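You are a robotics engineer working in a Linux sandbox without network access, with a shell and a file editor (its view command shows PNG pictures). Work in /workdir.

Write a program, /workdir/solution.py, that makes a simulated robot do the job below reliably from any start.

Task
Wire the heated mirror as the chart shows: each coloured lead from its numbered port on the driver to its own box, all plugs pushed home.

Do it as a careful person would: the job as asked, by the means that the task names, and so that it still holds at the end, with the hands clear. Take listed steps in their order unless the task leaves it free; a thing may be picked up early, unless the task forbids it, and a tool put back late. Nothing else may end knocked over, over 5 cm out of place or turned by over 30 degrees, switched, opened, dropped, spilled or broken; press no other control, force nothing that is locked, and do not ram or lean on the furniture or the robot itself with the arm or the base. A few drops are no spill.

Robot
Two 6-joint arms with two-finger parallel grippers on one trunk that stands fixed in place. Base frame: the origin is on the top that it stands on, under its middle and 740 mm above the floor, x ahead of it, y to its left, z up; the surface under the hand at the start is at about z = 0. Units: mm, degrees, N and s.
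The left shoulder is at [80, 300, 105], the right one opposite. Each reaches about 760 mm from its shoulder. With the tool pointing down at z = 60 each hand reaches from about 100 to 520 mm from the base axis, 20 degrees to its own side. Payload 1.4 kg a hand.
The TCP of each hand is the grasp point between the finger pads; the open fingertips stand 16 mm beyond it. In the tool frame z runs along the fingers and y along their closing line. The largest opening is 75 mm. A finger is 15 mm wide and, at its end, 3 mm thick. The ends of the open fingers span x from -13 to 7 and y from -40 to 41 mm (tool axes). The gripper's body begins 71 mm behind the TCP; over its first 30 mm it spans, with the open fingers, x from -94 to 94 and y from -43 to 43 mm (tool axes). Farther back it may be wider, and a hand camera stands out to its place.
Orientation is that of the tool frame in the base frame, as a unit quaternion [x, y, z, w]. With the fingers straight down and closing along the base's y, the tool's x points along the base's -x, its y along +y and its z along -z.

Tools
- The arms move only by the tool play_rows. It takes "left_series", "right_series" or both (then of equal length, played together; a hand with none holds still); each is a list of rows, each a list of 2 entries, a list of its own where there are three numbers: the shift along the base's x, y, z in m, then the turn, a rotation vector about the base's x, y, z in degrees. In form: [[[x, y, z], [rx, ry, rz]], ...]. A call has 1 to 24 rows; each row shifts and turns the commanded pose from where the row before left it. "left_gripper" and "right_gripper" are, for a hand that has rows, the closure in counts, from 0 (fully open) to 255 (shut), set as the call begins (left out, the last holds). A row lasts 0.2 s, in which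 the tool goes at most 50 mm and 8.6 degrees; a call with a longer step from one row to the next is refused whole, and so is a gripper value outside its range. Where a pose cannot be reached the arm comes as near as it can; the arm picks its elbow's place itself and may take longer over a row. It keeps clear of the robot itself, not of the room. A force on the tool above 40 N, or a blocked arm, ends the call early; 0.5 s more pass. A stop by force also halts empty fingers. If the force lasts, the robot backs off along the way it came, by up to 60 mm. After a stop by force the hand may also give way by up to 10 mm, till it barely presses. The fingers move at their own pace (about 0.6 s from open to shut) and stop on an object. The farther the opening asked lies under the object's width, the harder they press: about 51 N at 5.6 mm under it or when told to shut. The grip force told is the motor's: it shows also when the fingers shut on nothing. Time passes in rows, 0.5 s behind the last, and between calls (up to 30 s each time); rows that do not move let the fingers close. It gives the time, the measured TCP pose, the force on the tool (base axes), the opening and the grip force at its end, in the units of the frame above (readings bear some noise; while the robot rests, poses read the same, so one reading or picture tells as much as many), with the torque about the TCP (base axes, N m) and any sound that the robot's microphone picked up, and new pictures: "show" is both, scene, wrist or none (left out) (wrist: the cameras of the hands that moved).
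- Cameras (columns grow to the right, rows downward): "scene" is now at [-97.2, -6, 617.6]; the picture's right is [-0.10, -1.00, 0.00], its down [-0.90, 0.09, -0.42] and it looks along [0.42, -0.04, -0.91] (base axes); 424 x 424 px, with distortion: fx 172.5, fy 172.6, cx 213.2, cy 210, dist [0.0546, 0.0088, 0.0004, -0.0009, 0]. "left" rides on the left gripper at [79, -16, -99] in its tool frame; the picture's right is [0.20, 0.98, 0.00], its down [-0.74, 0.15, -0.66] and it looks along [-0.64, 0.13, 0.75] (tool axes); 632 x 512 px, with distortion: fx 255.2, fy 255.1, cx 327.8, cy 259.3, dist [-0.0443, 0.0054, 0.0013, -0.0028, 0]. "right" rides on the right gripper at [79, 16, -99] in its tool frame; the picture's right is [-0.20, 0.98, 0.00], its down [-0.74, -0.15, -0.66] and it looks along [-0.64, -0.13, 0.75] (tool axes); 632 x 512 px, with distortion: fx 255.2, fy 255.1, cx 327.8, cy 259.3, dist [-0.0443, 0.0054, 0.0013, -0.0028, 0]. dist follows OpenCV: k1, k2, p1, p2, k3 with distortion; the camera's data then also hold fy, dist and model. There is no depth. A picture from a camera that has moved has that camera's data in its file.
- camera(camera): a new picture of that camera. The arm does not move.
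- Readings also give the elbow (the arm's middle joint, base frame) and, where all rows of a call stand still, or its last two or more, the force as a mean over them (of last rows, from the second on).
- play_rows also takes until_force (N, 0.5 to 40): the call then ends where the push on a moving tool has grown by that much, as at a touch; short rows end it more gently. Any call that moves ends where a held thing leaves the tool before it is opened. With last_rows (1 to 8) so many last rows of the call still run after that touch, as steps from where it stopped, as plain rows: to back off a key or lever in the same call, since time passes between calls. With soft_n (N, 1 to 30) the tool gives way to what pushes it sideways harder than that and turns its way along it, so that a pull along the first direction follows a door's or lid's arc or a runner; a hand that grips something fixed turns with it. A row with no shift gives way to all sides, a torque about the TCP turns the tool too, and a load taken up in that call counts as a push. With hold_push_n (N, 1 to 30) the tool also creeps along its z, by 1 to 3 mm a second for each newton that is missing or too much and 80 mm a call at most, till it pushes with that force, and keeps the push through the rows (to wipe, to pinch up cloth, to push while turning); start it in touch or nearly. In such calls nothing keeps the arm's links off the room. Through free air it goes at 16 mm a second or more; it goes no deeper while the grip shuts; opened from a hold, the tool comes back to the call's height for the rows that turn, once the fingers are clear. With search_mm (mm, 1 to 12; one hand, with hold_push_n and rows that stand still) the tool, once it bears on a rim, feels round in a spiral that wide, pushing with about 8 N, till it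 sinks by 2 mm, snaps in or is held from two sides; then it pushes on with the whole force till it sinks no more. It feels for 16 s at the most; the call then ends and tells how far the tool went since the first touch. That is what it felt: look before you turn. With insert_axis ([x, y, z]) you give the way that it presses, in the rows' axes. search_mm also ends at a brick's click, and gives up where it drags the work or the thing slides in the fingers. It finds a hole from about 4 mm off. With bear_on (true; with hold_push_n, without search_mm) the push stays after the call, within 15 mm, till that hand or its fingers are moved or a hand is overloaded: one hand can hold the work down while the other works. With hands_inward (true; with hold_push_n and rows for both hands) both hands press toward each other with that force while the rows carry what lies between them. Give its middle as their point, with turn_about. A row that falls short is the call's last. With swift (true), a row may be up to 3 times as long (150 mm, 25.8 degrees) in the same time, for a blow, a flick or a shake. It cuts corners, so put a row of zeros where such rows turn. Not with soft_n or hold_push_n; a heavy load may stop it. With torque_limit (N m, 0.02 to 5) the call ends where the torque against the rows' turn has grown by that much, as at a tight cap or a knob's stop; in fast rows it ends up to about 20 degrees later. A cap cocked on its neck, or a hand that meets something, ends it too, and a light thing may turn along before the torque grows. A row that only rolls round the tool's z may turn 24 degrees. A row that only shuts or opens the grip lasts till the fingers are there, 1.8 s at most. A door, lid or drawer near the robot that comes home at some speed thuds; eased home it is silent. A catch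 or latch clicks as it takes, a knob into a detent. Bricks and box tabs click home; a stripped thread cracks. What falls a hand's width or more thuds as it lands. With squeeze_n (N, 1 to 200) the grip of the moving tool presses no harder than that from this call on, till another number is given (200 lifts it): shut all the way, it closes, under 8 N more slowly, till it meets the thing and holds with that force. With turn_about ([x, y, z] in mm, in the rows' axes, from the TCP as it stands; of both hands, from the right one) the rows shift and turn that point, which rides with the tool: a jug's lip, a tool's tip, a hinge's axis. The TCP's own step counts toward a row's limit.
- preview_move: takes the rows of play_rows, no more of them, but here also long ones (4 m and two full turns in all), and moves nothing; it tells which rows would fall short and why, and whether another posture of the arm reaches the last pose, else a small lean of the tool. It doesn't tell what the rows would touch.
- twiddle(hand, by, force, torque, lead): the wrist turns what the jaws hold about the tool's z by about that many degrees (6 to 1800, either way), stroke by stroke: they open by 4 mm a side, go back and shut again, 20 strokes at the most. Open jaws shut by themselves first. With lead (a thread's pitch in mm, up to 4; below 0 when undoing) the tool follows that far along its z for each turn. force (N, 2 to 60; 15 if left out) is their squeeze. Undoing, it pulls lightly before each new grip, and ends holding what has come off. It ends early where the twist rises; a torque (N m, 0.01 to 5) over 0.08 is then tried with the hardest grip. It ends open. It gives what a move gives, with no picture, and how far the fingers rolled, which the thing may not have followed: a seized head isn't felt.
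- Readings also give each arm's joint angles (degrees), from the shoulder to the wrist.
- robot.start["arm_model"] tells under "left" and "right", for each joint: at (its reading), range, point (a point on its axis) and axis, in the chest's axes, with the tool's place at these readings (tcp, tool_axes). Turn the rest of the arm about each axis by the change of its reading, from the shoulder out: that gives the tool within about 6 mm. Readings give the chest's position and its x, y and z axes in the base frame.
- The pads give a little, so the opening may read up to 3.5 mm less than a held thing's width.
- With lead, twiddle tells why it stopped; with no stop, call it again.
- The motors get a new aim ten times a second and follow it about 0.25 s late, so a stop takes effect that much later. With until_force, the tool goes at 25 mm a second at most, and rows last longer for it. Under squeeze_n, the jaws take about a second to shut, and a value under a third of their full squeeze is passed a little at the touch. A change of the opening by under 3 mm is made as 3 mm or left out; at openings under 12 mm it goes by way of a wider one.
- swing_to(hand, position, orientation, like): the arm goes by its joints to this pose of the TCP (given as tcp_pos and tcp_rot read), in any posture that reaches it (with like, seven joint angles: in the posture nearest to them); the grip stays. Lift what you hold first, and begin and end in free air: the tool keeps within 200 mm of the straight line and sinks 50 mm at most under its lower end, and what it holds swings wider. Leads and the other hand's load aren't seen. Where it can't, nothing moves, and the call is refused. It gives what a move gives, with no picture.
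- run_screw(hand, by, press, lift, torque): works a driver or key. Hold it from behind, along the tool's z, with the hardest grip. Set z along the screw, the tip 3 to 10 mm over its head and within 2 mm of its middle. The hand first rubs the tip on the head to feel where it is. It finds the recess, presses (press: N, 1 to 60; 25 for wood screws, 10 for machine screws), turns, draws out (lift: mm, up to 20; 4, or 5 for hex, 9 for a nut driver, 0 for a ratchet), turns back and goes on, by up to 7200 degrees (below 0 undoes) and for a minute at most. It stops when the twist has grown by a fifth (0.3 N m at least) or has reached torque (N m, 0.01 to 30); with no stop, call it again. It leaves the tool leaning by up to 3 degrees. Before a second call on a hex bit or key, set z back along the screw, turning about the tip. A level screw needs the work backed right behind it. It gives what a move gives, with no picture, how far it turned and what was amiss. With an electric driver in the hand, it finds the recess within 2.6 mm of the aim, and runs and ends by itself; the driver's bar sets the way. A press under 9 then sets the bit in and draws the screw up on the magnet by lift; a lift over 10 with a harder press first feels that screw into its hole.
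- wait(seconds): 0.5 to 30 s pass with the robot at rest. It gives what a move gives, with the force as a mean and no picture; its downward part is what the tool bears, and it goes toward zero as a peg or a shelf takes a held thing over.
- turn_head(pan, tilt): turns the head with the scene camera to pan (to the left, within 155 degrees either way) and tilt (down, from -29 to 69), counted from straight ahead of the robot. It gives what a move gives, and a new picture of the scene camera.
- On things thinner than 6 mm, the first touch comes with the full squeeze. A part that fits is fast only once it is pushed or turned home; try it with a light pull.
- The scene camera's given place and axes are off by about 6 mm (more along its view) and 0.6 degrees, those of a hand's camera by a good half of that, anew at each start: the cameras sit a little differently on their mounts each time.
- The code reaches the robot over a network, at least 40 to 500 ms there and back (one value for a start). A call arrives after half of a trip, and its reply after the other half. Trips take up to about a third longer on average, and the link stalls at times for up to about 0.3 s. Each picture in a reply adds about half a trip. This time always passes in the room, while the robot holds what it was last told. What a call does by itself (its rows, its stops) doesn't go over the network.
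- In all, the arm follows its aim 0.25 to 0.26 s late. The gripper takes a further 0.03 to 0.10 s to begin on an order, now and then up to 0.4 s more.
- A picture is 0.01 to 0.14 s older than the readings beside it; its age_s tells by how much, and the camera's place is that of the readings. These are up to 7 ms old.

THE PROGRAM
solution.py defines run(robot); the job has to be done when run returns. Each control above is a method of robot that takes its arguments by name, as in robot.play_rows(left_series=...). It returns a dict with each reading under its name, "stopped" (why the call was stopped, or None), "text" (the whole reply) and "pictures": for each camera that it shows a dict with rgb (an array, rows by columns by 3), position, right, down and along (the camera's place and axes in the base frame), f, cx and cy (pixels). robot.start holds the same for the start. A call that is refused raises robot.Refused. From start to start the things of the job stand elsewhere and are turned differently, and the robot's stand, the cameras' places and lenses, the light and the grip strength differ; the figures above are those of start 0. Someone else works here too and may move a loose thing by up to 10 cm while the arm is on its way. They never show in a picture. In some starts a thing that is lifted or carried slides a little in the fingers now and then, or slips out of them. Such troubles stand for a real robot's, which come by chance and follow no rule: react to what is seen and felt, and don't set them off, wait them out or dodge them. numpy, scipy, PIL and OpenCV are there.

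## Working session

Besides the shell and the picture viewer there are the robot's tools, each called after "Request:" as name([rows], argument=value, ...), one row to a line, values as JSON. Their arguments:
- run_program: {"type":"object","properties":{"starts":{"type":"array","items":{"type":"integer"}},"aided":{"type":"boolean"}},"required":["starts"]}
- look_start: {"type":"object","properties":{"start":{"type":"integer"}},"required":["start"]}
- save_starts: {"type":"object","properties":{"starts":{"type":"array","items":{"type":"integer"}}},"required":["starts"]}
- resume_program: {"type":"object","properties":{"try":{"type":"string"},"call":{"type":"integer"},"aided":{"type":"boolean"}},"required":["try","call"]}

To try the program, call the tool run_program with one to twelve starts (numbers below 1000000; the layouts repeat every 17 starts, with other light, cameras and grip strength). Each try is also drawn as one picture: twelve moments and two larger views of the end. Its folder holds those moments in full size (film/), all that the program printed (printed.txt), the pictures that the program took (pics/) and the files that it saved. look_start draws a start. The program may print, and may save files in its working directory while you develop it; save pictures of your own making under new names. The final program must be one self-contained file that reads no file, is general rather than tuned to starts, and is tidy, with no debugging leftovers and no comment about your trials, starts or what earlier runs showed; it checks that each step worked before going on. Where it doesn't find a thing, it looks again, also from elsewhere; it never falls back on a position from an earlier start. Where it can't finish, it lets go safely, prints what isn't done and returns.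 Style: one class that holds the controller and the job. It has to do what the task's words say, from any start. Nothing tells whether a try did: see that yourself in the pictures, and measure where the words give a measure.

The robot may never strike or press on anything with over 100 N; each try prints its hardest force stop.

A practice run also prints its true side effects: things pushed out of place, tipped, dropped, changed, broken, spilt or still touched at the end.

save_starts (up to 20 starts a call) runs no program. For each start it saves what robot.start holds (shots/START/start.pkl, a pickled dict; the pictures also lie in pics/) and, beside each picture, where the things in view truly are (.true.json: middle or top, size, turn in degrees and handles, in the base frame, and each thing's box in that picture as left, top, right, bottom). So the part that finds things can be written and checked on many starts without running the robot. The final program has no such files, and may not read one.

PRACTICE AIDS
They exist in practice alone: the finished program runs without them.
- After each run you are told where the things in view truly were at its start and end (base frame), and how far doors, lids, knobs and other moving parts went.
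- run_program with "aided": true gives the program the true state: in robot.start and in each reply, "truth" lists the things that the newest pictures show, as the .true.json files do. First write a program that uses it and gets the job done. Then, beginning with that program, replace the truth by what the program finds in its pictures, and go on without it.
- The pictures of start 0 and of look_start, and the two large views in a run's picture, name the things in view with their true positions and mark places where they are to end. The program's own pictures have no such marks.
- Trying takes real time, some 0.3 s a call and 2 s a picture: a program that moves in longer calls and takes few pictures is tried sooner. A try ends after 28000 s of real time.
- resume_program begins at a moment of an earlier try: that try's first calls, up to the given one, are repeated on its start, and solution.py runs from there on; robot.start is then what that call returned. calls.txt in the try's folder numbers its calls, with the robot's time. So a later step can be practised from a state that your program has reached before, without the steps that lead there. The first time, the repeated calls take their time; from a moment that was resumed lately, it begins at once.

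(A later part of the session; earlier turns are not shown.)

Request:
run_program(starts=[238,240,243,244,246,247,248,250,251,252,253,254])

```text
start 238: the program ran to its end; ended at 1159 s after 734 calls; force stops 0; side effects: none; picture: runs/048_start238/film.png
truly, at the start (base frame, mm): yellow lead middle [384.0, -384.0, 11.0]; yellow plug middle [262.0, -372.0, 15.0], turned -86.0 degrees; yellow plug middle [265.0, -414.0, 15.0], turned -86.0 degrees; blue lead middle [352.0, 390.0, 11.0]; blue plug middle [230.0, 365.0, 15.0], turned -88.0 degrees; red lead middle [390.0, -468.0, 11.0]; red plug middle [268.0, -456.0, 15.0], turned -86.0 degrees; red plug middle [271.0, -498.0, 15.0], turned -86.0 degrees; green lead middle [355.0, 306.0, 11.0]; green plug middle [234.0, 323.0, 15.0], turned -88.0 degrees; green plug middle [235.0, 281.0, 15.0], turned -88.0 degrees; lead board middle [324.0, 347.0, 4.0], turned -88.0 degrees; cable board middle [357.0, -429.0, 4.0], turned -86.0 degrees; wiring chart middle [612.0, 290.0, 133.0], turned -92.0 degrees; heated mirror middle [288.0, -26.0, 27.0], turned -101.0 degrees; folded green t-shirt middle [615.0, -499.0, 10.0], turned -1.0 degrees
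truly, at the end (base frame, mm): yellow lead middle [260.0, 101.0, 34.0]; yellow plug middle [362.0, 23.0, 34.0], turned 79.0 degrees; yellow plug middle [382.0, 113.0, 34.0], turned 78.0 degrees; blue lead middle [212.0, 16.0, 22.0]; blue plug middle [182.0, -125.0, 34.0], turned -11.0 degrees; blue plug middle [357.0, -18.0, 34.0], turned 79.0 degrees; red lead middle [207.0, -40.0, 32.0]; red plug middle [346.0, -59.0, 34.0], turned 79.0 degrees; red plug middle [227.0, 103.0, 34.0], turned 169.0 degrees; green lead middle [215.0, -118.0, 35.0]; green plug middle [322.0, -191.0, 34.0], turned 78.0 degrees; green plug middle [338.0, -101.0, 34.0], turned 79.0 degrees; cable board middle [357.0, -429.0, 4.0], turned -86.0 degrees; lead board middle [324.0, 347.0, 4.0], turned -88.0 degrees
All plugs are home.

start 240: the program ran to its end; ended at 1121 s after 735 calls; force stops 0; side effects: none; picture: runs/048_start240/film.png
truly, at the start (base frame, mm): yellow lead middle [371.0, -308.0, 11.0]; yellow plug middle [250.0, -287.0, 15.0], turned -90.0 degrees; yellow plug middle [250.0, -329.0, 15.0], turned -90.0 degrees; blue lead middle [379.0, 544.0, 11.0]; blue plug middle [263.0, 590.0, 15.0], turned -102.0 degrees; blue plug middle [254.0, 549.0, 15.0], turned -102.0 degrees; red lead middle [371.0, -392.0, 11.0]; red plug middle [251.0, -371.0, 15.0], turned -90.0 degrees; red plug middle [251.0, -413.0, 15.0], turned -90.0 degrees; green lead middle [361.0, 462.0, 11.0]; green plug middle [248.0, 507.0, 15.0], turned -102.0 degrees; green plug middle [239.0, 466.0, 15.0], turned -102.0 degrees; cable board middle [341.0, -350.0, 4.0], turned -90.0 degrees; folded blue t-shirt middle [618.0, -347.0, 31.0], turned 1.0 degrees; lead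 board middle [341.0, 509.0, 4.0], turned -102.0 degrees; folded green t-shirt middle [615.0, -349.0, 10.0], turned -1.0 degrees
truly, at the end (base frame, mm): yellow lead middle [246.0, 128.0, 34.0]; yellow plug middle [358.0, 76.0, 34.0], turned 85.0 degrees; yellow plug middle [367.0, 167.0, 34.0], turned 86.0 degrees; blue lead middle [215.0, 52.0, 35.0]; blue plug middle [196.0, -93.0, 33.0], turned -5.0 degrees; blue plug middle [357.0, 34.0, 34.0], turned 86.0 degrees; red lead middle [208.0, -4.0, 20.0]; red plug middle [352.0, -8.0, 34.0], turned 85.0 degrees; red plug middle [214.0, 139.0, 34.0], turned 174.0 degrees; green lead middle [228.0, -85.0, 36.0]; green plug middle [342.0, -142.0, 34.0], turned 85.0 degrees; green plug middle [348.0, -50.0, 34.0], turned 86.0 degrees; lead board middle [341.0, 509.0, 4.0], turned -102.0 degrees; cable board middle [341.0, -350.0, 4.0], turned -90.0 degrees
All plugs are home.

start 243: the program ran to its end; ended at 1509 s after 755 calls; force stops 0; side effects: none; picture: runs/048_start243/film.png
truly, at the start (base frame, mm): yellow lead middle [360.0, -579.0, 11.0]; yellow plug middle [238.0, -578.0, 15.0], turned -81.0 degrees; yellow plug middle [244.0, -619.0, 15.0], turned -81.0 degrees; blue lead middle [396.0, 195.0, 11.0]; blue plug middle [282.0, 245.0, 15.0], turned -104.0 degrees; blue plug middle [272.0, 204.0, 15.0], turned -104.0 degrees; red lead middle [374.0, -662.0, 11.0]; red plug middle [251.0, -661.0, 15.0], turned -81.0 degrees; red plug middle [258.0, -702.0, 15.0], turned -81.0 degrees; green lead middle [376.0, 113.0, 11.0]; green plug middle [264.0, 163.0, 15.0], turned -104.0 degrees; green plug middle [254.0, 122.0, 15.0], turned -104.0 degrees; heated mirror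 middle [300.0, -220.0, 27.0], turned -101.0 degrees; lead board middle [357.0, 161.0, 4.0], turned -104.0 degrees; small red t-shirt middle [612.0, -190.0, 22.0], its own corners (two of the hem, then the upper outer ends) [[561.0, -213.0, 3.0], [616.0, -184.0, 2.0], [644.0, -252.0, 1.0], [568.0, -75.0, 2.0]], the middle of its top edge [657.0, -155.0, 2.0], 22% lying open; wiring chart middle [630.0, 162.0, 133.0], turned -90.0 degrees
truly, at the end (base frame, mm): yellow lead middle [275.0, -112.0, 21.0]; yellow plug middle [372.0, -171.0, 34.0], turned 78.0 degrees; yellow plug middle [392.0, -82.0, 33.0], turned 79.0 degrees; blue lead middle [223.0, -177.0, 32.0]; blue plug middle [191.0, -318.0, 34.0], turned -12.0 degrees; blue plug middle [366.0, -213.0, 34.0], turned 78.0 degrees; red lead middle [220.0, -219.0, 37.0]; red plug middle [355.0, -254.0, 34.0], turned 79.0 degrees; red plug middle [237.0, -90.0, 34.0], turned 169.0 degrees; green lead middle [227.0, -306.0, 30.0]; green plug middle [330.0, -385.0, 34.0], turned 78.0 degrees; green plug middle [347.0, -295.0, 34.0], turned 79.0 degrees; cable board middle [337.0, -626.0, 4.0], turned -81.0 degrees; heated mirror middle [298.0, -220.0, 27.0], turned -102.0 degrees
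All plugs are home.

start 244: the program ran to its end; ended at 1221 s after 730 calls; force stops 0; side effects: none; picture: runs/048_start244/film.png
truly, at the start (base frame, mm): yellow lead middle [338.0, -362.0, 11.0]; yellow plug middle [220.0, -329.0, 15.0], turned -96.0 degrees; yellow plug middle [216.0, -371.0, 15.0], turned -96.0 degrees; blue lead middle [324.0, 448.0, 11.0]; blue plug middle [201.0, 464.0, 15.0], turned -88.0 degrees; blue plug middle [202.0, 422.0, 15.0], turned -88.0 degrees; red lead middle [330.0, -445.0, 11.0]; red plug middle [211.0, -413.0, 15.0], turned -96.0 degrees; red plug middle [207.0, -454.0, 15.0], turned -96.0 degrees; green lead middle [328.0, 364.0, 11.0]; green plug middle [206.0, 380.0, 15.0], turned -88.0 degrees; green plug middle [208.0, 338.0, 15.0], turned -88.0 degrees; cable board middle [304.0, -401.0, 4.0], turned -96.0 degrees; lead board middle [296.0, 405.0, 4.0], turned -88.0 degrees; wiring chart middle [561.0, 399.0, 133.0], turned -88.0 degrees; folded blue t-shirt middle [568.0, -397.0, 31.0], turned 1.0 degrees
truly, at the end (base frame, mm): yellow lead middle [209.0, 115.0, 35.0]; yellow plug middle [316.0, 45.0, 34.0], turned 80.0 degrees; yellow plug middle [333.0, 136.0, 34.0], turned 80.0 degrees; blue lead middle [170.0, 37.0, 31.0]; blue plug middle [139.0, -108.0, 34.0], turned -9.0 degrees; blue plug middle [311.0, 4.0, 34.0], turned 80.0 degrees; red lead middle [161.0, -22.0, 22.0]; red plug middle [302.0, -37.0, 34.0], turned 80.0 degrees; red plug middle [178.0, 122.0, 34.0], turned 170.0 degrees; green lead middle [176.0, -88.0, 19.0]; green plug middle [281.0, -169.0, 34.0], turned 78.0 degrees; green plug middle [294.0, -79.0, 34.0], turned 81.0 degrees; cable board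 middle [304.0, -401.0, 4.0], turned -96.0 degrees; lead board middle [296.0, 404.0, 4.0], turned -88.0 degrees
All plugs are home.

start 246: the program ran to its end; ended at 1414 s after 864 calls; force stops 1, the hardest at 40 N; side effects: none; picture: runs/048_start246/film.png
truly, at the start (base frame, mm): yellow lead middle [371.0, -586.0, 11.0]; yellow plug middle [259.0, -536.0, 15.0], turned -104.0 degrees; yellow plug middle [249.0, -577.0, 15.0], turned -104.0 degrees; blue lead middle [402.0, 255.0, 11.0]; blue plug middle [277.0, 260.0, 15.0], turned -82.0 degrees; blue plug middle [283.0, 218.0, 15.0], turned -82.0 degrees; red lead middle [351.0, -667.0, 11.0]; red plug middle [239.0, -618.0, 15.0], turned -104.0 degrees; red plug middle [229.0, -659.0, 15.0], turned -104.0 degrees; green lead middle [413.0, 172.0, 11.0]; green plug middle [291.0, 177.0, 15.0], turned -82.0 degrees; green plug middle [296.0, 135.0, 15.0], turned -82.0 degrees; lead board middle [378.0, 210.0, 4.0], turned -82.0 degrees; heated mirror middle [321.0, -173.0, 27.0], turned -86.0 degrees; wiring chart middle [630.0, 195.0, 133.0], turned -90.0 degrees; small red t-shirt middle [612.0, -190.0, 22.0], its own corners (two of the hem, then the upper outer ends) [[561.0, -213.0, 3.0], [616.0, -184.0, 2.0], [644.0, -252.0, 1.0], [568.0, -75.0, 2.0]], the middle of its top edge [657.0, -155.0, 2.0], 22% lying open
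truly, at the end (base frame, mm): yellow lead middle [260.0, -67.0, 37.0]; yellow plug middle [379.0, -106.0, 34.0], turned 93.0 degrees; yellow plug middle [374.0, -14.0, 33.0], turned 94.0 degrees; blue lead middle [243.0, -158.0, 20.0]; blue plug middle [244.0, -297.0, 34.0], turned 4.0 degrees; blue plug middle [384.0, -148.0, 34.0], turned 94.0 degrees; red lead middle [258.0, -204.0, 41.0]; red plug middle [385.0, -190.0, 34.0], turned 93.0 degrees; red plug middle [227.0, -65.0, 34.0], turned -176.0 degrees; green lead middle [273.0, -273.0, 32.0]; green plug middle [397.0, -323.0, 34.0], turned 92.0 degrees; green plug middle [388.0, -232.0, 34.0], turned 94.0 degrees; cable board middle [332.0, -619.0, 4.0], turned -104.0 degrees; lead board middle [378.0, 210.0, 4.0], turned -82.0 degrees
solution.py:545: RuntimeWarning: invalid value encountered in cast
  size = (np.ceil(np.concatenate(solids + [pin]).max(0)) + 4 - low).astype(int)
solution.py:550: RuntimeWarning: invalid value encountered in cast
  corners = cv2.convexHull(np.round((points - low) * 8).astype(np.int32))
Setback: negative dimensions are not allowed
All plugs are home.

start 247: the program ran to its end; ended at 1096 s after 695 calls; force stops 0; side effects: none; picture: runs/048_start247/film.png
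truly, at the start (base frame, mm): yellow lead middle [372.0, -124.0, 11.0]; yellow plug middle [249.0, -123.0, 15.0], turned -80.0 degrees; yellow plug middle [256.0, -165.0, 15.0], turned -80.0 degrees; blue lead middle [346.0, 632.0, 11.0]; blue plug middle [226.0, 597.0, 15.0], turned -64.0 degrees; blue plug middle [244.0, 559.0, 15.0], turned -64.0 degrees; red lead middle [386.0, -206.0, 11.0]; red plug middle [263.0, -206.0, 15.0], turned -80.0 degrees; red plug middle [270.0, -247.0, 15.0], turned -80.0 degrees; green lead middle [383.0, 556.0, 11.0]; green plug middle [265.0, 522.0, 15.0], turned -64.0 degrees; green plug middle [283.0, 485.0, 15.0], turned -64.0 degrees; heated mirror middle [303.0, 167.0, 27.0], turned -87.0 degrees; cable board middle [349.0, -170.0, 4.0], turned -80.0 degrees; folded blue t-shirt middle [618.0, -247.0, 31.0], turned 1.0 degrees; folded green t-shirt middle [615.0, -249.0, 10.0], turned -1.0 degrees
truly, at the end (base frame, mm): yellow lead middle [245.0, 261.0, 33.0]; yellow plug middle [364.0, 233.0, 34.0], turned 92.0 degrees; yellow plug middle [361.0, 325.0, 34.0], turned 94.0 degrees; blue lead middle [227.0, 172.0, 39.0]; blue plug middle [224.0, 46.0, 34.0], turned -177.0 degrees; blue plug middle [368.0, 191.0, 34.0], turned 93.0 degrees; red lead middle [222.0, 140.0, 22.0]; red plug middle [367.0, 149.0, 34.0], turned 93.0 degrees; red plug middle [213.0, 278.0, 34.0], turned -178.0 degrees; green lead middle [262.0, 54.0, 29.0]; green plug middle [376.0, 15.0, 33.0], turned -123.0 degrees; green plug middle [369.0, 107.0, 34.0], turned 93.0 degrees; lead board middle [337.0, 581.0, 4.0], turned -64.0 degrees; heated mirror middle [303.0, 167.0, 27.0], turned -87.0 degrees
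All plugs are home.

start 248: the program ran to its end; ended at 1219 s after 744 calls; force stops 0; side effects: none; picture: runs/048_start248/film.png
truly, at the start (base frame, mm): yellow lead middle [315.0, -308.0, 11.0]; yellow plug middle [192.0, -306.0, 15.0], turned -81.0 degrees; yellow plug middle [198.0, -347.0, 15.0], turned -81.0 degrees; blue lead middle [318.0, 442.0, 11.0]; blue plug middle [194.0, 447.0, 15.0], turned -83.0 degrees; blue plug middle [199.0, 405.0, 15.0], turned -83.0 degrees; red lead middle [328.0, -391.0, 11.0]; green lead middle [329.0, 359.0, 11.0]; green plug middle [207.0, 364.0, 15.0], turned -83.0 degrees; green plug middle [212.0, 322.0, 15.0], turned -83.0 degrees; lead board middle [294.0, 396.0, 4.0], turned -83.0 degrees; cable board middle [291.0, -354.0, 4.0], turned -81.0 degrees; folded blue t-shirt middle [568.0, -397.0, 31.0], turned 1.0 degrees; folded green t-shirt middle [565.0, -399.0, 10.0], turned -1.0 degrees; wiring chart middle [575.0, 400.0, 133.0], turned -91.0 degrees; heated mirror middle [233.0, -2.0, 27.0], turned -85.0 degrees
truly, at the end (base frame, mm): yellow lead middle [171.0, 95.0, 36.0]; yellow plug middle [291.0, 67.0, 34.0], turned 95.0 degrees; yellow plug middle [284.0, 158.0, 34.0], turned 95.0 degrees; blue lead middle [151.0, 17.0, 34.0]; blue plug middle [159.0, -127.0, 34.0], turned 5.0 degrees; blue plug middle [297.0, 25.0, 34.0], turned 95.0 degrees; red lead middle [157.0, -33.0, 20.0]; red plug middle [298.0, -17.0, 34.0], turned 95.0 degrees; red plug middle [138.0, 105.0, 34.0], turned -177.0 degrees; green lead middle [196.0, -135.0, 33.0]; green plug middle [312.0, -150.0, 34.0], turned 96.0 degrees; green plug middle [302.0, -59.0, 34.0], turned 95.0 degrees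; lead board middle [294.0, 396.0, 4.0], turned -83.0 degrees; cable board middle [291.0, -355.0, 4.0], turned -81.0 degrees
All plugs are home.

start 250: the program ran to its end; ended at 1446 s after 792 calls; force stops 0; side effects: none; picture: runs/048_start250/film.png
truly, at the start (base frame, mm): yellow lead middle [366.0, -359.0, 11.0]; yellow plug middle [258.0, -301.0, 15.0], turned -108.0 degrees; yellow plug middle [245.0, -341.0, 15.0], turned -108.0 degrees; blue lead middle [386.0, 442.0, 11.0]; blue plug middle [275.0, 499.0, 15.0], turned -107.0 degrees; blue plug middle [262.0, 459.0, 15.0], turned -107.0 degrees; red lead middle [340.0, -439.0, 11.0]; red plug middle [232.0, -381.0, 15.0], turned -108.0 degrees; green lead middle [361.0, 362.0, 11.0]; green plug middle [252.0, 418.0, 15.0], turned -107.0 degrees; green plug middle [239.0, 378.0, 15.0], turned -107.0 degrees; lead board middle [344.0, 411.0, 4.0], turned -107.0 degrees; cable board middle [325.0, -390.0, 4.0], turned -108.0 degrees; folded blue t-shirt middle [618.0, -397.0, 31.0], turned 1.0 degrees; folded green t-shirt middle [615.0, -399.0, 10.0], turned -1.0 degrees; heated mirror middle [290.0, 9.0, 27.0], turned -83.0 degrees
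truly, at the end (base frame, mm): yellow lead middle [225.0, 110.0, 36.0]; yellow plug middle [346.0, 80.0, 34.0], turned 96.0 degrees; yellow plug middle [337.0, 171.0, 34.0], turned 96.0 degrees; blue lead middle [210.0, 30.0, 34.0]; blue plug middle [219.0, -117.0, 34.0], turned 7.0 degrees; blue plug middle [353.0, 38.0, 34.0], turned 97.0 degrees; red lead middle [206.0, -22.0, 26.0]; red plug middle [356.0, -4.0, 34.0], turned 97.0 degrees; red plug middle [193.0, 114.0, 34.0], turned -173.0 degrees; green lead middle [249.0, -103.0, 32.0]; green plug middle [373.0, -137.0, 34.0], turned 96.0 degrees; green plug middle [361.0, -46.0, 34.0], turned 97.0 degrees; lead board middle [345.0, 411.0, 4.0], turned -107.0 degrees; cable board middle [325.0, -390.0, 4.0], turned -108.0 degrees
All plugs are home.

start 251: the program ran to its end; ended at 1272 s after 829 calls; force stops 0; side effects: none; picture: runs/048_start251/film.png
truly, at the start (base frame, mm): yellow lead middle [328.0, -247.0, 11.0]; yellow plug middle [213.0, -203.0, 15.0], turned -101.0 degrees; yellow plug middle [205.0, -244.0, 15.0], turned -101.0 degrees; blue lead middle [342.0, 496.0, 11.0]; blue plug middle [226.0, 539.0, 15.0], turned -101.0 degrees; blue plug middle [218.0, 498.0, 15.0], turned -101.0 degrees; red lead middle [312.0, -329.0, 11.0]; red plug middle [197.0, -285.0, 15.0], turned -101.0 degrees; red plug middle [189.0, -327.0, 15.0], turned -101.0 degrees; green lead middle [327.0, 413.0, 11.0]; cable board middle [290.0, -282.0, 4.0], turned -101.0 degrees; folded blue t-shirt middle [568.0, -347.0, 31.0], turned 1.0 degrees; wiring chart middle [577.0, 413.0, 133.0], turned -89.0 degrees; folded green t-shirt middle [565.0, -349.0, 10.0], turned -1.0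 degrees; lead board middle [305.0, 460.0, 4.0], turned -101.0 degrees; heated mirror middle [279.0, 69.0, 27.0], turned -93.0 degrees
truly, at the end (base frame, mm): yellow lead middle [230.0, 175.0, 32.0]; yellow plug middle [345.0, 130.0, 34.0], turned 87.0 degrees; yellow plug middle [351.0, 221.0, 34.0], turned 88.0 degrees; blue lead middle [201.0, 101.0, 25.0]; blue plug middle [189.0, -44.0, 34.0], turned -2.0 degrees; blue plug middle [345.0, 88.0, 34.0], turned 88.0 degrees; red lead middle [193.0, 58.0, 30.0]; red plug middle [341.0, 46.0, 34.0], turned 87.0 degrees; red plug middle [199.0, 188.0, 34.0], turned 178.0 degrees; green lead middle [221.0, -39.0, 39.0]; green plug middle [337.0, -88.0, 34.0], turned 88.0 degrees; green plug middle [339.0, 4.0, 34.0], turned 88.0 degrees; lead board middle [305.0, 460.0, 4.0], turned -101.0 degrees; cable board middle [290.0, -282.0, 4.0], turned -101.0 degrees
All plugs are home.

start 252: the program ran to its end; ended at 3267 s after 1318 calls; force stops 0; side effects: none; picture: runs/048_start252/film.png
truly, at the start (base frame, mm): yellow lead middle [355.0, -545.0, 11.0]; yellow plug middle [235.0, -571.0, 15.0], turned -68.0 degrees; yellow plug middle [251.0, -609.0, 15.0], turned -68.0 degrees; blue lead middle [399.0, 247.0, 11.0]; blue plug middle [276.0, 266.0, 15.0], turned -89.0 degrees; blue plug middle [277.0, 224.0, 15.0], turned -89.0 degrees; red lead middle [386.0, -623.0, 11.0]; red plug middle [266.0, -648.0, 15.0], turned -68.0 degrees; red plug middle [282.0, -687.0, 15.0], turned -68.0 degrees; green lead middle [401.0, 163.0, 11.0]; green plug middle [280.0, 182.0, 15.0], turned -89.0 degrees; green plug middle [281.0, 140.0, 15.0], turned -89.0 degrees; lead board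 middle [370.0, 205.0, 4.0], turned -89.0 degrees; heated mirror middle [317.0, -199.0, 27.0], turned -87.0 degrees; small red t-shirt middle [612.0, -190.0, 22.0], its own corners (two of the hem, then the upper outer ends) [[561.0, -213.0, 3.0], [616.0, -184.0, 2.0], [644.0, -252.0, 1.0], [568.0, -75.0, 2.0]], the middle of its top edge [657.0, -155.0, 2.0], 22% lying open; wiring chart middle [631.0, 155.0, 133.0], turned -89.0 degrees
truly, at the end (base frame, mm): yellow lead middle [305.0, -154.0, 23.0]; yellow plug middle [373.0, -133.0, 35.0], turned 92.0 degrees; yellow plug middle [336.0, -119.0, 21.0], turned 98.0 degrees; blue lead middle [399.0, 247.0, 11.0]; blue plug middle [276.0, 266.0, 15.0], turned -89.0 degrees; blue plug middle [277.0, 224.0, 15.0], turned -89.0 degrees; red lead middle [386.0, -623.0, 11.0]; red plug middle [266.0, -648.0, 15.0], turned -68.0 degrees; red plug middle [282.0, -687.0, 15.0], turned -68.0 degrees; green lead middle [268.0, -303.0, 37.0]; green plug middle [391.0, -350.0, 34.0], turned 93.0 degrees; green plug middle [383.0, -259.0, 34.0], turned 94.0 degrees; cable board middle [343.0, -595.0, 4.0], turned -68.0 degrees; heated mirror middle [316.0, -200.0, 27.0], turned -86.0 degrees; lead board middle [370.0, 205.0, 4.0], turned -89.0 degrees
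Setback: the right hand was held back, as by a cord
Setback: the right hand was held back, as by a cord
Setback: the left hand was held back, as by a cord
Setback: the left hand was held back, as by a cord
Not done: no plug is home in 1, 2, 3, LAMP A, HEATER, SENSOR.

start 253: the program ran to its end; ended at 3132 s after 2139 calls; force stops 1, the hardest at 40 N; side effects: none; picture: runs/048_start253/film.png
truly, at the start (base frame, mm): yellow lead middle [325.0, -349.0, 11.0]; yellow plug middle [221.0, -285.0, 15.0], turned -112.0 degrees; yellow plug middle [205.0, -324.0, 15.0], turned -112.0 degrees; blue lead middle [326.0, 508.0, 11.0]; blue plug middle [218.0, 570.0, 15.0], turned -110.0 degrees; blue plug middle [204.0, 531.0, 15.0], turned -110.0 degrees; red lead middle [294.0, -427.0, 11.0]; green lead middle [298.0, 429.0, 11.0]; green plug middle [191.0, 490.0, 15.0], turned -110.0 degrees; green plug middle [177.0, 451.0, 15.0], turned -110.0 degrees; cable board middle [282.0, -377.0, 4.0], turned -112.0 degrees; wiring chart middle [561.0, 408.0, 133.0], turned -90.0 degrees; folded blue t-shirt middle [568.0, -347.0, 31.0], turned 1.0 degrees; folded green t-shirt middle [565.0, -349.0, 10.0], turned -1.0 degrees; lead board middle [284.0, 479.0, 4.0], turned -110.0 degrees; heated mirror middle [281.0, 29.0, 27.0], turned -89.0 degrees
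truly, at the end (base frame, mm): yellow lead middle [303.0, 147.0, 21.0]; yellow plug middle [402.0, 77.0, 34.0], turned 71.0 degrees; yellow plug middle [434.0, 162.0, 34.0], turned 72.0 degrees; blue lead middle [254.0, 81.0, 22.0]; blue plug middle [201.0, -44.0, 34.0], turned -20.0 degrees; blue plug middle [390.0, 36.0, 34.0], turned 71.0 degrees; red lead middle [240.0, 57.0, 44.0]; red plug middle [373.0, -2.0, 33.0], turned 70.0 degrees; red plug middle [280.0, 175.0, 33.0], turned 174.0 degrees; green lead middle [242.0, -44.0, 23.0]; green plug middle [330.0, -129.0, 33.0], turned 71.0 degrees; green plug middle [359.0, -42.0, 34.0], turned 72.0 degrees; lead board middle [284.0, 479.0, 4.0], turned -110.0 degrees; cable board middle [283.0, -389.0, 4.0], turned -108.0 degrees
Setback: the right hand was stopped: stopped in row 1 (right hand): the force on the tool passed its limit at 40 N (the readings are from after the stop); the commanded pose is now the measured one
Setback: the right hand did not arrive
Setback: the right hand did not arrive
Setback: no hand can take the red plug or its cord
Setback: no hand can take the red plug or its cord
Setback: no hand can take the red plug or its cord
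Setback: no hand can take the red plug or its cord
Setback: the free hand cannot hold the mirror
Setback: the right hand did not arrive
Setback: the right hand did not arrive
Setback: the right hand did not arrive
Setback: the right hand did not arrive
Setback: the free hand cannot hold the mirror
Setback: no hand can take the red plug or its cord
Setback: no hand can take the red plug or its cord
Setback: no hand can take the red plug or its cord
Setback: no hand can take the red plug or its cord
Setback: something keeps the fingers from the red plug
Setback: something keeps the fingers from the red plug
Setback: the free hand cannot hold the mirror
Setback: the free hand cannot hold the mirror
Setback: the free hand cannot hold the mirror
Setback: the free hand cannot hold the mirror
Setback: the free hand cannot hold the mirror
Setback: the fingers did not close on the blue plug
Setback: something keeps the fingers from the red plug
Setback: something keeps the fingers from the red plug
Setback: the free hand cannot hold the mirror
Setback: the fingers did not close on the blue plug
Setback: the right hand was held back, as by a cord
All plugs are home.

start 254: the program ran to its end; ended at 1429 s after 877 calls; force stops 3, the hardest at 40 N; side effects: none; picture: runs/048_start254/film.png
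truly, at the start (base frame, mm): yellow lead middle [385.0, -179.0, 11.0]; yellow plug middle [263.0, -167.0, 15.0], turned -86.0 degrees; yellow plug middle [266.0, -209.0, 15.0], turned -86.0 degrees; blue lead middle [409.0, 498.0, 11.0]; blue plug middle [287.0, 523.0, 15.0], turned -92.0 degrees; blue plug middle [285.0, 481.0, 15.0], turned -92.0 degrees; red lead middle [391.0, -263.0, 11.0]; red plug middle [269.0, -251.0, 15.0], turned -86.0 degrees; red plug middle [272.0, -293.0, 15.0], turned -86.0 degrees; green lead middle [406.0, 414.0, 11.0]; green plug middle [286.0, 439.0, 15.0], turned -92.0 degrees; green plug middle [284.0, 397.0, 15.0], turned -92.0 degrees; cable board middle [358.0, -224.0, 4.0], turned -86.0 degrees; lead board middle [377.0, 457.0, 4.0], turned -92.0 degrees; folded blue t-shirt middle [618.0, -297.0, 31.0], turned 1.0 degrees; folded green t-shirt middle [615.0, -299.0, 10.0], turned -1.0 degrees
truly, at the end (base frame, mm): yellow lead middle [232.0, 216.0, 33.0]; yellow plug middle [342.0, 184.0, 34.0], turned 90.0 degrees; yellow plug middle [344.0, 276.0, 33.0], turned 90.0 degrees; blue lead middle [206.0, 143.0, 29.0]; blue plug middle [194.0, 4.0, 34.0], turned 1.0 degrees; blue plug middle [344.0, 142.0, 34.0], turned 90.0 degrees; red lead middle [204.0, 95.0, 35.0]; red plug middle [342.0, 101.0, 34.0], turned 89.0 degrees; red plug middle [193.0, 236.0, 34.0], turned 180.0 degrees; green lead middle [225.0, 11.0, 36.0]; green plug middle [344.0, -34.0, 34.0], turned 90.0 degrees; green plug middle [342.0, 58.0, 34.0], turned 91.0 degrees; lead board middle [378.0, 457.0, 4.0], turned -92.0 degrees; cable board middle [358.0, -223.0, 4.0], turned -86.0 degrees
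Setback: the left hand was stopped: stopped in row 2 (left hand): the force on the tool passed its limit at 40 N (the readings are from after the stop); the commanded pose is now the measured one
Setback: something keeps the fingers from the yellow plug
All plugs are home.
```

```bash
cd /workdir && ls runs | tail -15 && cat seats.py && ls runs/048_start252 && cat runs/048_start252/printed.txt && wc -l runs/048_start252/calls.txt && ls runs/048_start252/pics | wc -l
```

```text
045_start235
046_start74
047_start74
048_start238
048_start240
048_start243
048_start244
048_start246
048_start247
048_start248
048_start250
048_start251
048_start252
048_start253
048_start254
# seats.py: reads "truly, at the end" lines on stdin; fits the mirror to the plugs; prints each plug's offset from its seat
import re,sys
exec(open('part_a.py').read()+open('part_b.py').read())
W={'yellow':['1','LAMP A'],'blue':['2','SENSOR'],'red':['3','HEATER'],'green':['4','LAMP B']}
from scipy.optimize import least_squares
def check(P):
    best=None
    for flips in product((0,1),repeat=4):
        names=[n for c in W for n in W[c]];Q=np.array([P[c][i^f] for c,f in zip(W,flips) for i in (0,1)]);S=np.array([seat_of(n)[:3,3] for n in names])
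        r=least_squares(lambda p:(moved(flat_pose(p[0],p[1],0,p[2]),S)-Q)[:,:2].ravel(),[*Q[:,:2].mean(0),0])
        if best is None or r.cost<best[0]: best=(r.cost,r.x,names,Q)
    _,p,names,Q=best;M=flat_pose(p[0],p[1],0,p[2])
    return p,{n:moved(inv(M@seat_of(n)),q) for n,q in zip(names,Q)}
for l in sys.stdin:
    if not l.strip(): continue
    tag,rest=l.split(':',1);v=np.array([float(x) for x in rest.split()]).reshape(4,2,3);p,E=check(dict(zip(W,v)))
    print(tag,np.round(p,1),'along',[round(float(e[0]),1) for e in E.values()],'max across %.1f'%max(norm(e[1:]) for e in E.values()))
calls.txt
film
film.png
pics
printed.txt
solution.py
Setback: the right hand was held back, as by a cord
Setback: the right hand was held back, as by a cord
Setback: the left hand was held back, as by a cord
Setback: the left hand was held back, as by a cord
Not done: no plug is home in 1, 2, 3, LAMP A, HEATER, SENSOR.
1318 runs/048_start252/calls.txt
812
```

View /workdir/runs/048_start252/film.png

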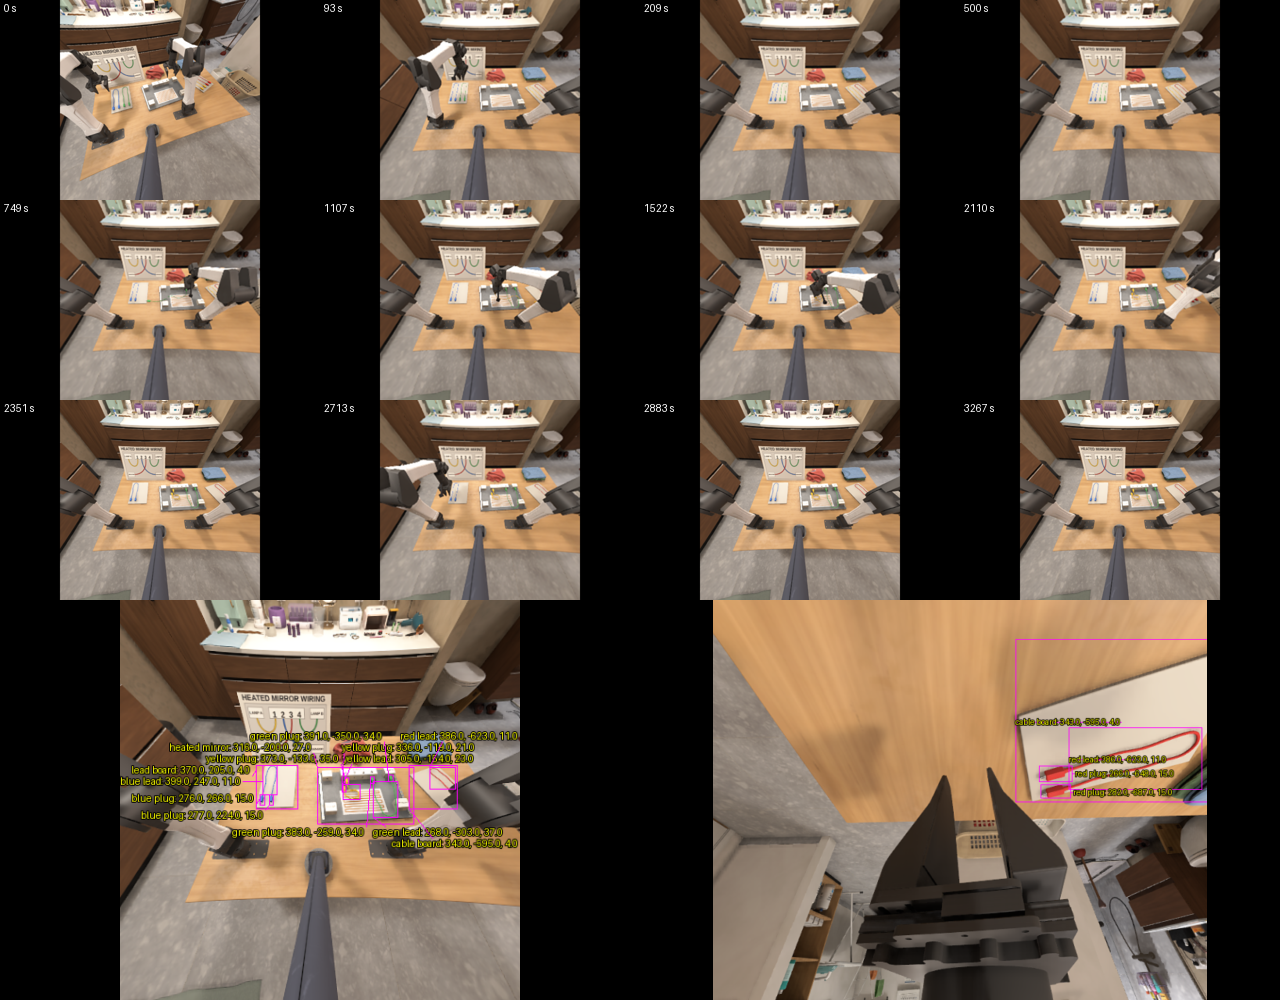

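View /workdir/runs/048_start253/film.png

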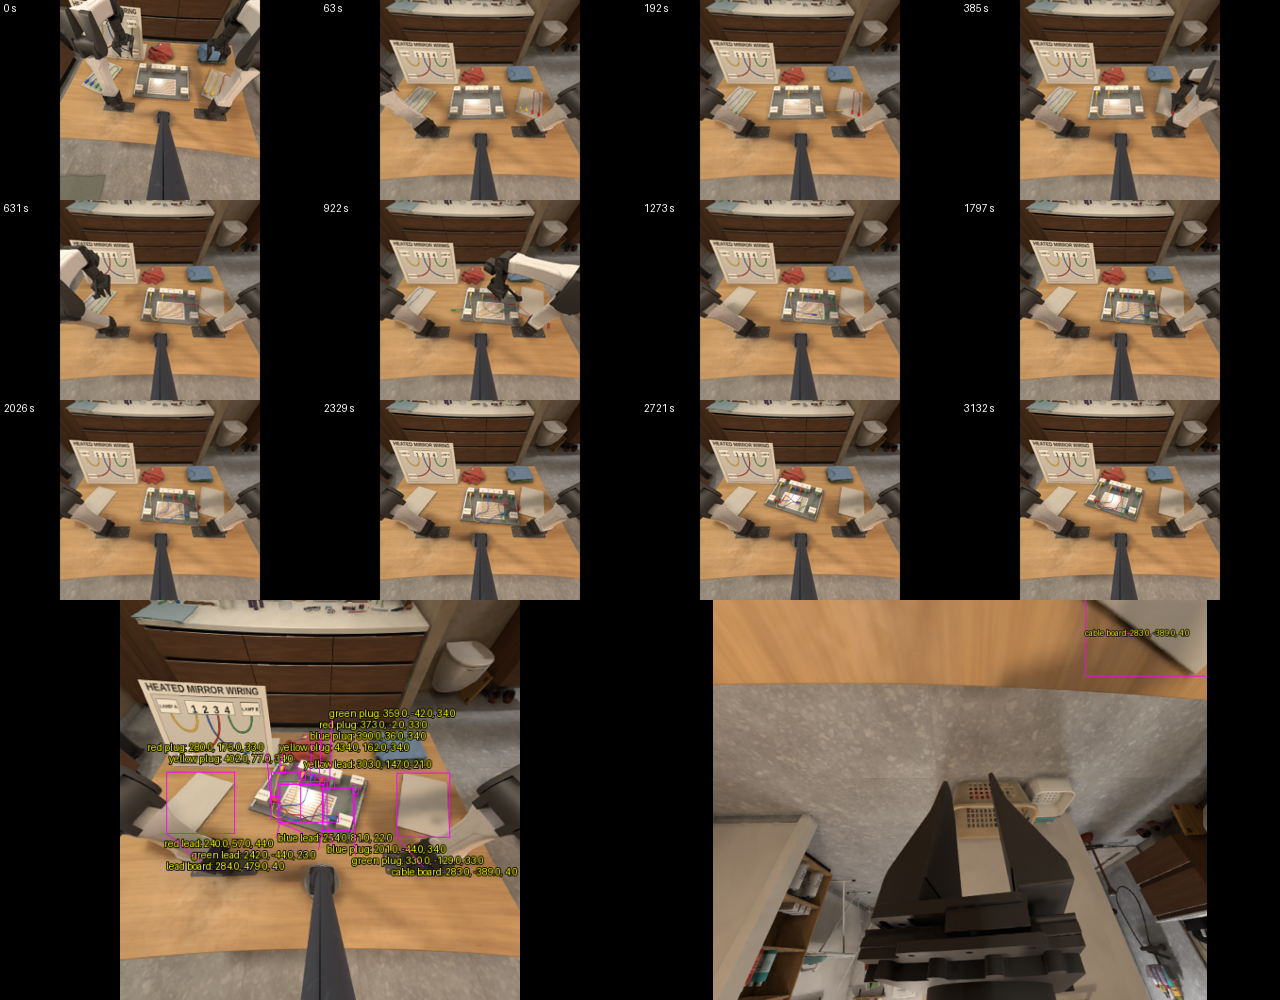

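```bash
cd /workdir && ls -la --time-style=full-iso runs/048_start*/printed.txt runs/048_start*/solution.py | awk '{print $7,$9}' | sort; cat > /tmp/ends.txt <<'E'
238: 362 23 34 382 113 34 182 -125 34 357 -18 34 346 -59 34 227 103 34 322 -191 34 338 -101 34
240: 358 76 34 367 167 34 196 -93 33 357 34 34 352 -8 34 214 139 34 342 -142 34 348 -50 34
243: 372 -171 34 392 -82 33 191 -318 34 366 -213 34 355 -254 34 237 -90 34 330 -385 34 347 -295 34
244: 316 45 34 333 136 34 139 -108 34 311 4 34 302 -37 34 178 122 34 281 -169 34 294 -79 34
246: 379 -106 34 374 -14 33 244 -297 34 384 -148 34 385 -190 34 227 -65 34 397 -323 34 388 -232 34
247: 364 233 34 361 325 34 224 46 34 368 191 34 367 149 34 213 278 34 376 15 33 369 107 34
248: 291 67 34 284 158 34 159 -127 34 297 25 34 298 -17 34 138 105 34 312 -150 34 302 -59 34
250: 346 80 34 337 171 34 219 -117 34 353 38 34 356 -4 34 193 114 34 373 -137 34 361 -46 34
251: 345 130 34 351 221 34 189 -44 34 345 88 34 341 46 34 199 188 34 337 -88 34 339 4 34
253: 402 77 34 434 162 34 201 -44 34 390 36 34 373 -2 33 280 175 33 330 -129 33 359 -42 34
254: 342 184 34 344 276 33 194 4 34 344 142 34 342 101 34 193 236 34 344 -34 34 342 58 34
E
export OMP_NUM_THREADS=1; python seats.py < /tmp/ends.txt
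```

```text
02:10:40.208518632 runs/048_start244/solution.py
02:10:47.241490132 runs/048_start248/solution.py
02:10:47.258868274 runs/048_start252/solution.py
02:10:47.582790846 runs/048_start243/solution.py
02:11:12.270668144 runs/048_start238/solution.py
02:11:12.699516691 runs/048_start240/solution.py
02:11:13.371616183 runs/048_start254/solution.py
02:11:18.612172030 runs/048_start251/solution.py
02:11:42.665299054 runs/048_start246/solution.py
02:11:50.097044590 runs/048_start247/solution.py
02:11:51.701134107 runs/048_start253/solution.py
02:11:54.890249028 runs/048_start250/solution.py
02:56:14.799730125 runs/048_start247/printed.txt
02:56:17.151730224 runs/048_start240/printed.txt
02:56:41.555731254 runs/048_start238/printed.txt
02:57:38.491733655 runs/048_start244/printed.txt
02:57:54.139734315 runs/048_start248/printed.txt
03:01:56.823744551 runs/048_start243/printed.txt
03:03:13.503747785 runs/048_start251/printed.txt
03:05:07.503752594 runs/048_start254/printed.txt
03:05:38.575753904 runs/048_start250/printed.txt
03:05:57.415754699 runs/048_start246/printed.txt
03:27:06.275808217 runs/048_start252/printed.txt
04:02:46.915898506 runs/048_start253/printed.txt
238 [288.1 -26.7 -11.1] along [-0.5, -0.3, 2.5, 1.6, -0.5, 0.4, -0.3, -0.9] max across 1.3
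240 [289.9  17.4  -4.4] along [-0.1, -0.3, 2.1, 2.1, 0.4, 0.2, -0.4, -1.6] max across 1.2
243 [ 297.4 -220.6  -11.5] along [-0.2, -0.5, 2.2, 1.4, -0.4, 0.8, -0.1, -1.0] max across 1.1
244 [242.7  -6.3  -9.5] along [0.3, -0.2, 2.2, 2.3, 0.1, 0.6, -0.8, -0.9] max across 1.3
246 [ 320.4 -173.9    4.3] along [0.1, -0.2, 1.9, 1.8, -0.3, 0.4, -0.5, -0.6] max across 1.1
247 [303.4 166.7   2.8] along [0.3, -0.4, 2.2, 1.5, -0.8, 0.4, -0.8, -0.5] max across 1.1
248 [233.3  -2.2   5.3] along [0.3, -0.4, 2.4, 2.2, -0.5, 0.4, -0.4, -1.0] max across 1.2
250 [290.5   9.2   6.7] along [-0.1, -0.6, 1.9, 1.8, -0.0, 0.3, 0.0, -0.9] max across 1.3
251 [278.8  69.3  -2.4] along [0.0, -0.0, 1.8, 1.8, -0.4, 0.1, -0.6, -1.0] max across 1.1
253 [320.8  38.1 -19.6] along [0.0, -0.5, 2.5, 2.3, -0.8, 0.1, -0.6, -1.0] max across 1.3
254 [2.787e+02 1.208e+02 2.000e-01] along [-0.0, 0.0, 1.9, 1.4, -0.3, 0.2, -0.4, -0.8] max across 1.4
```

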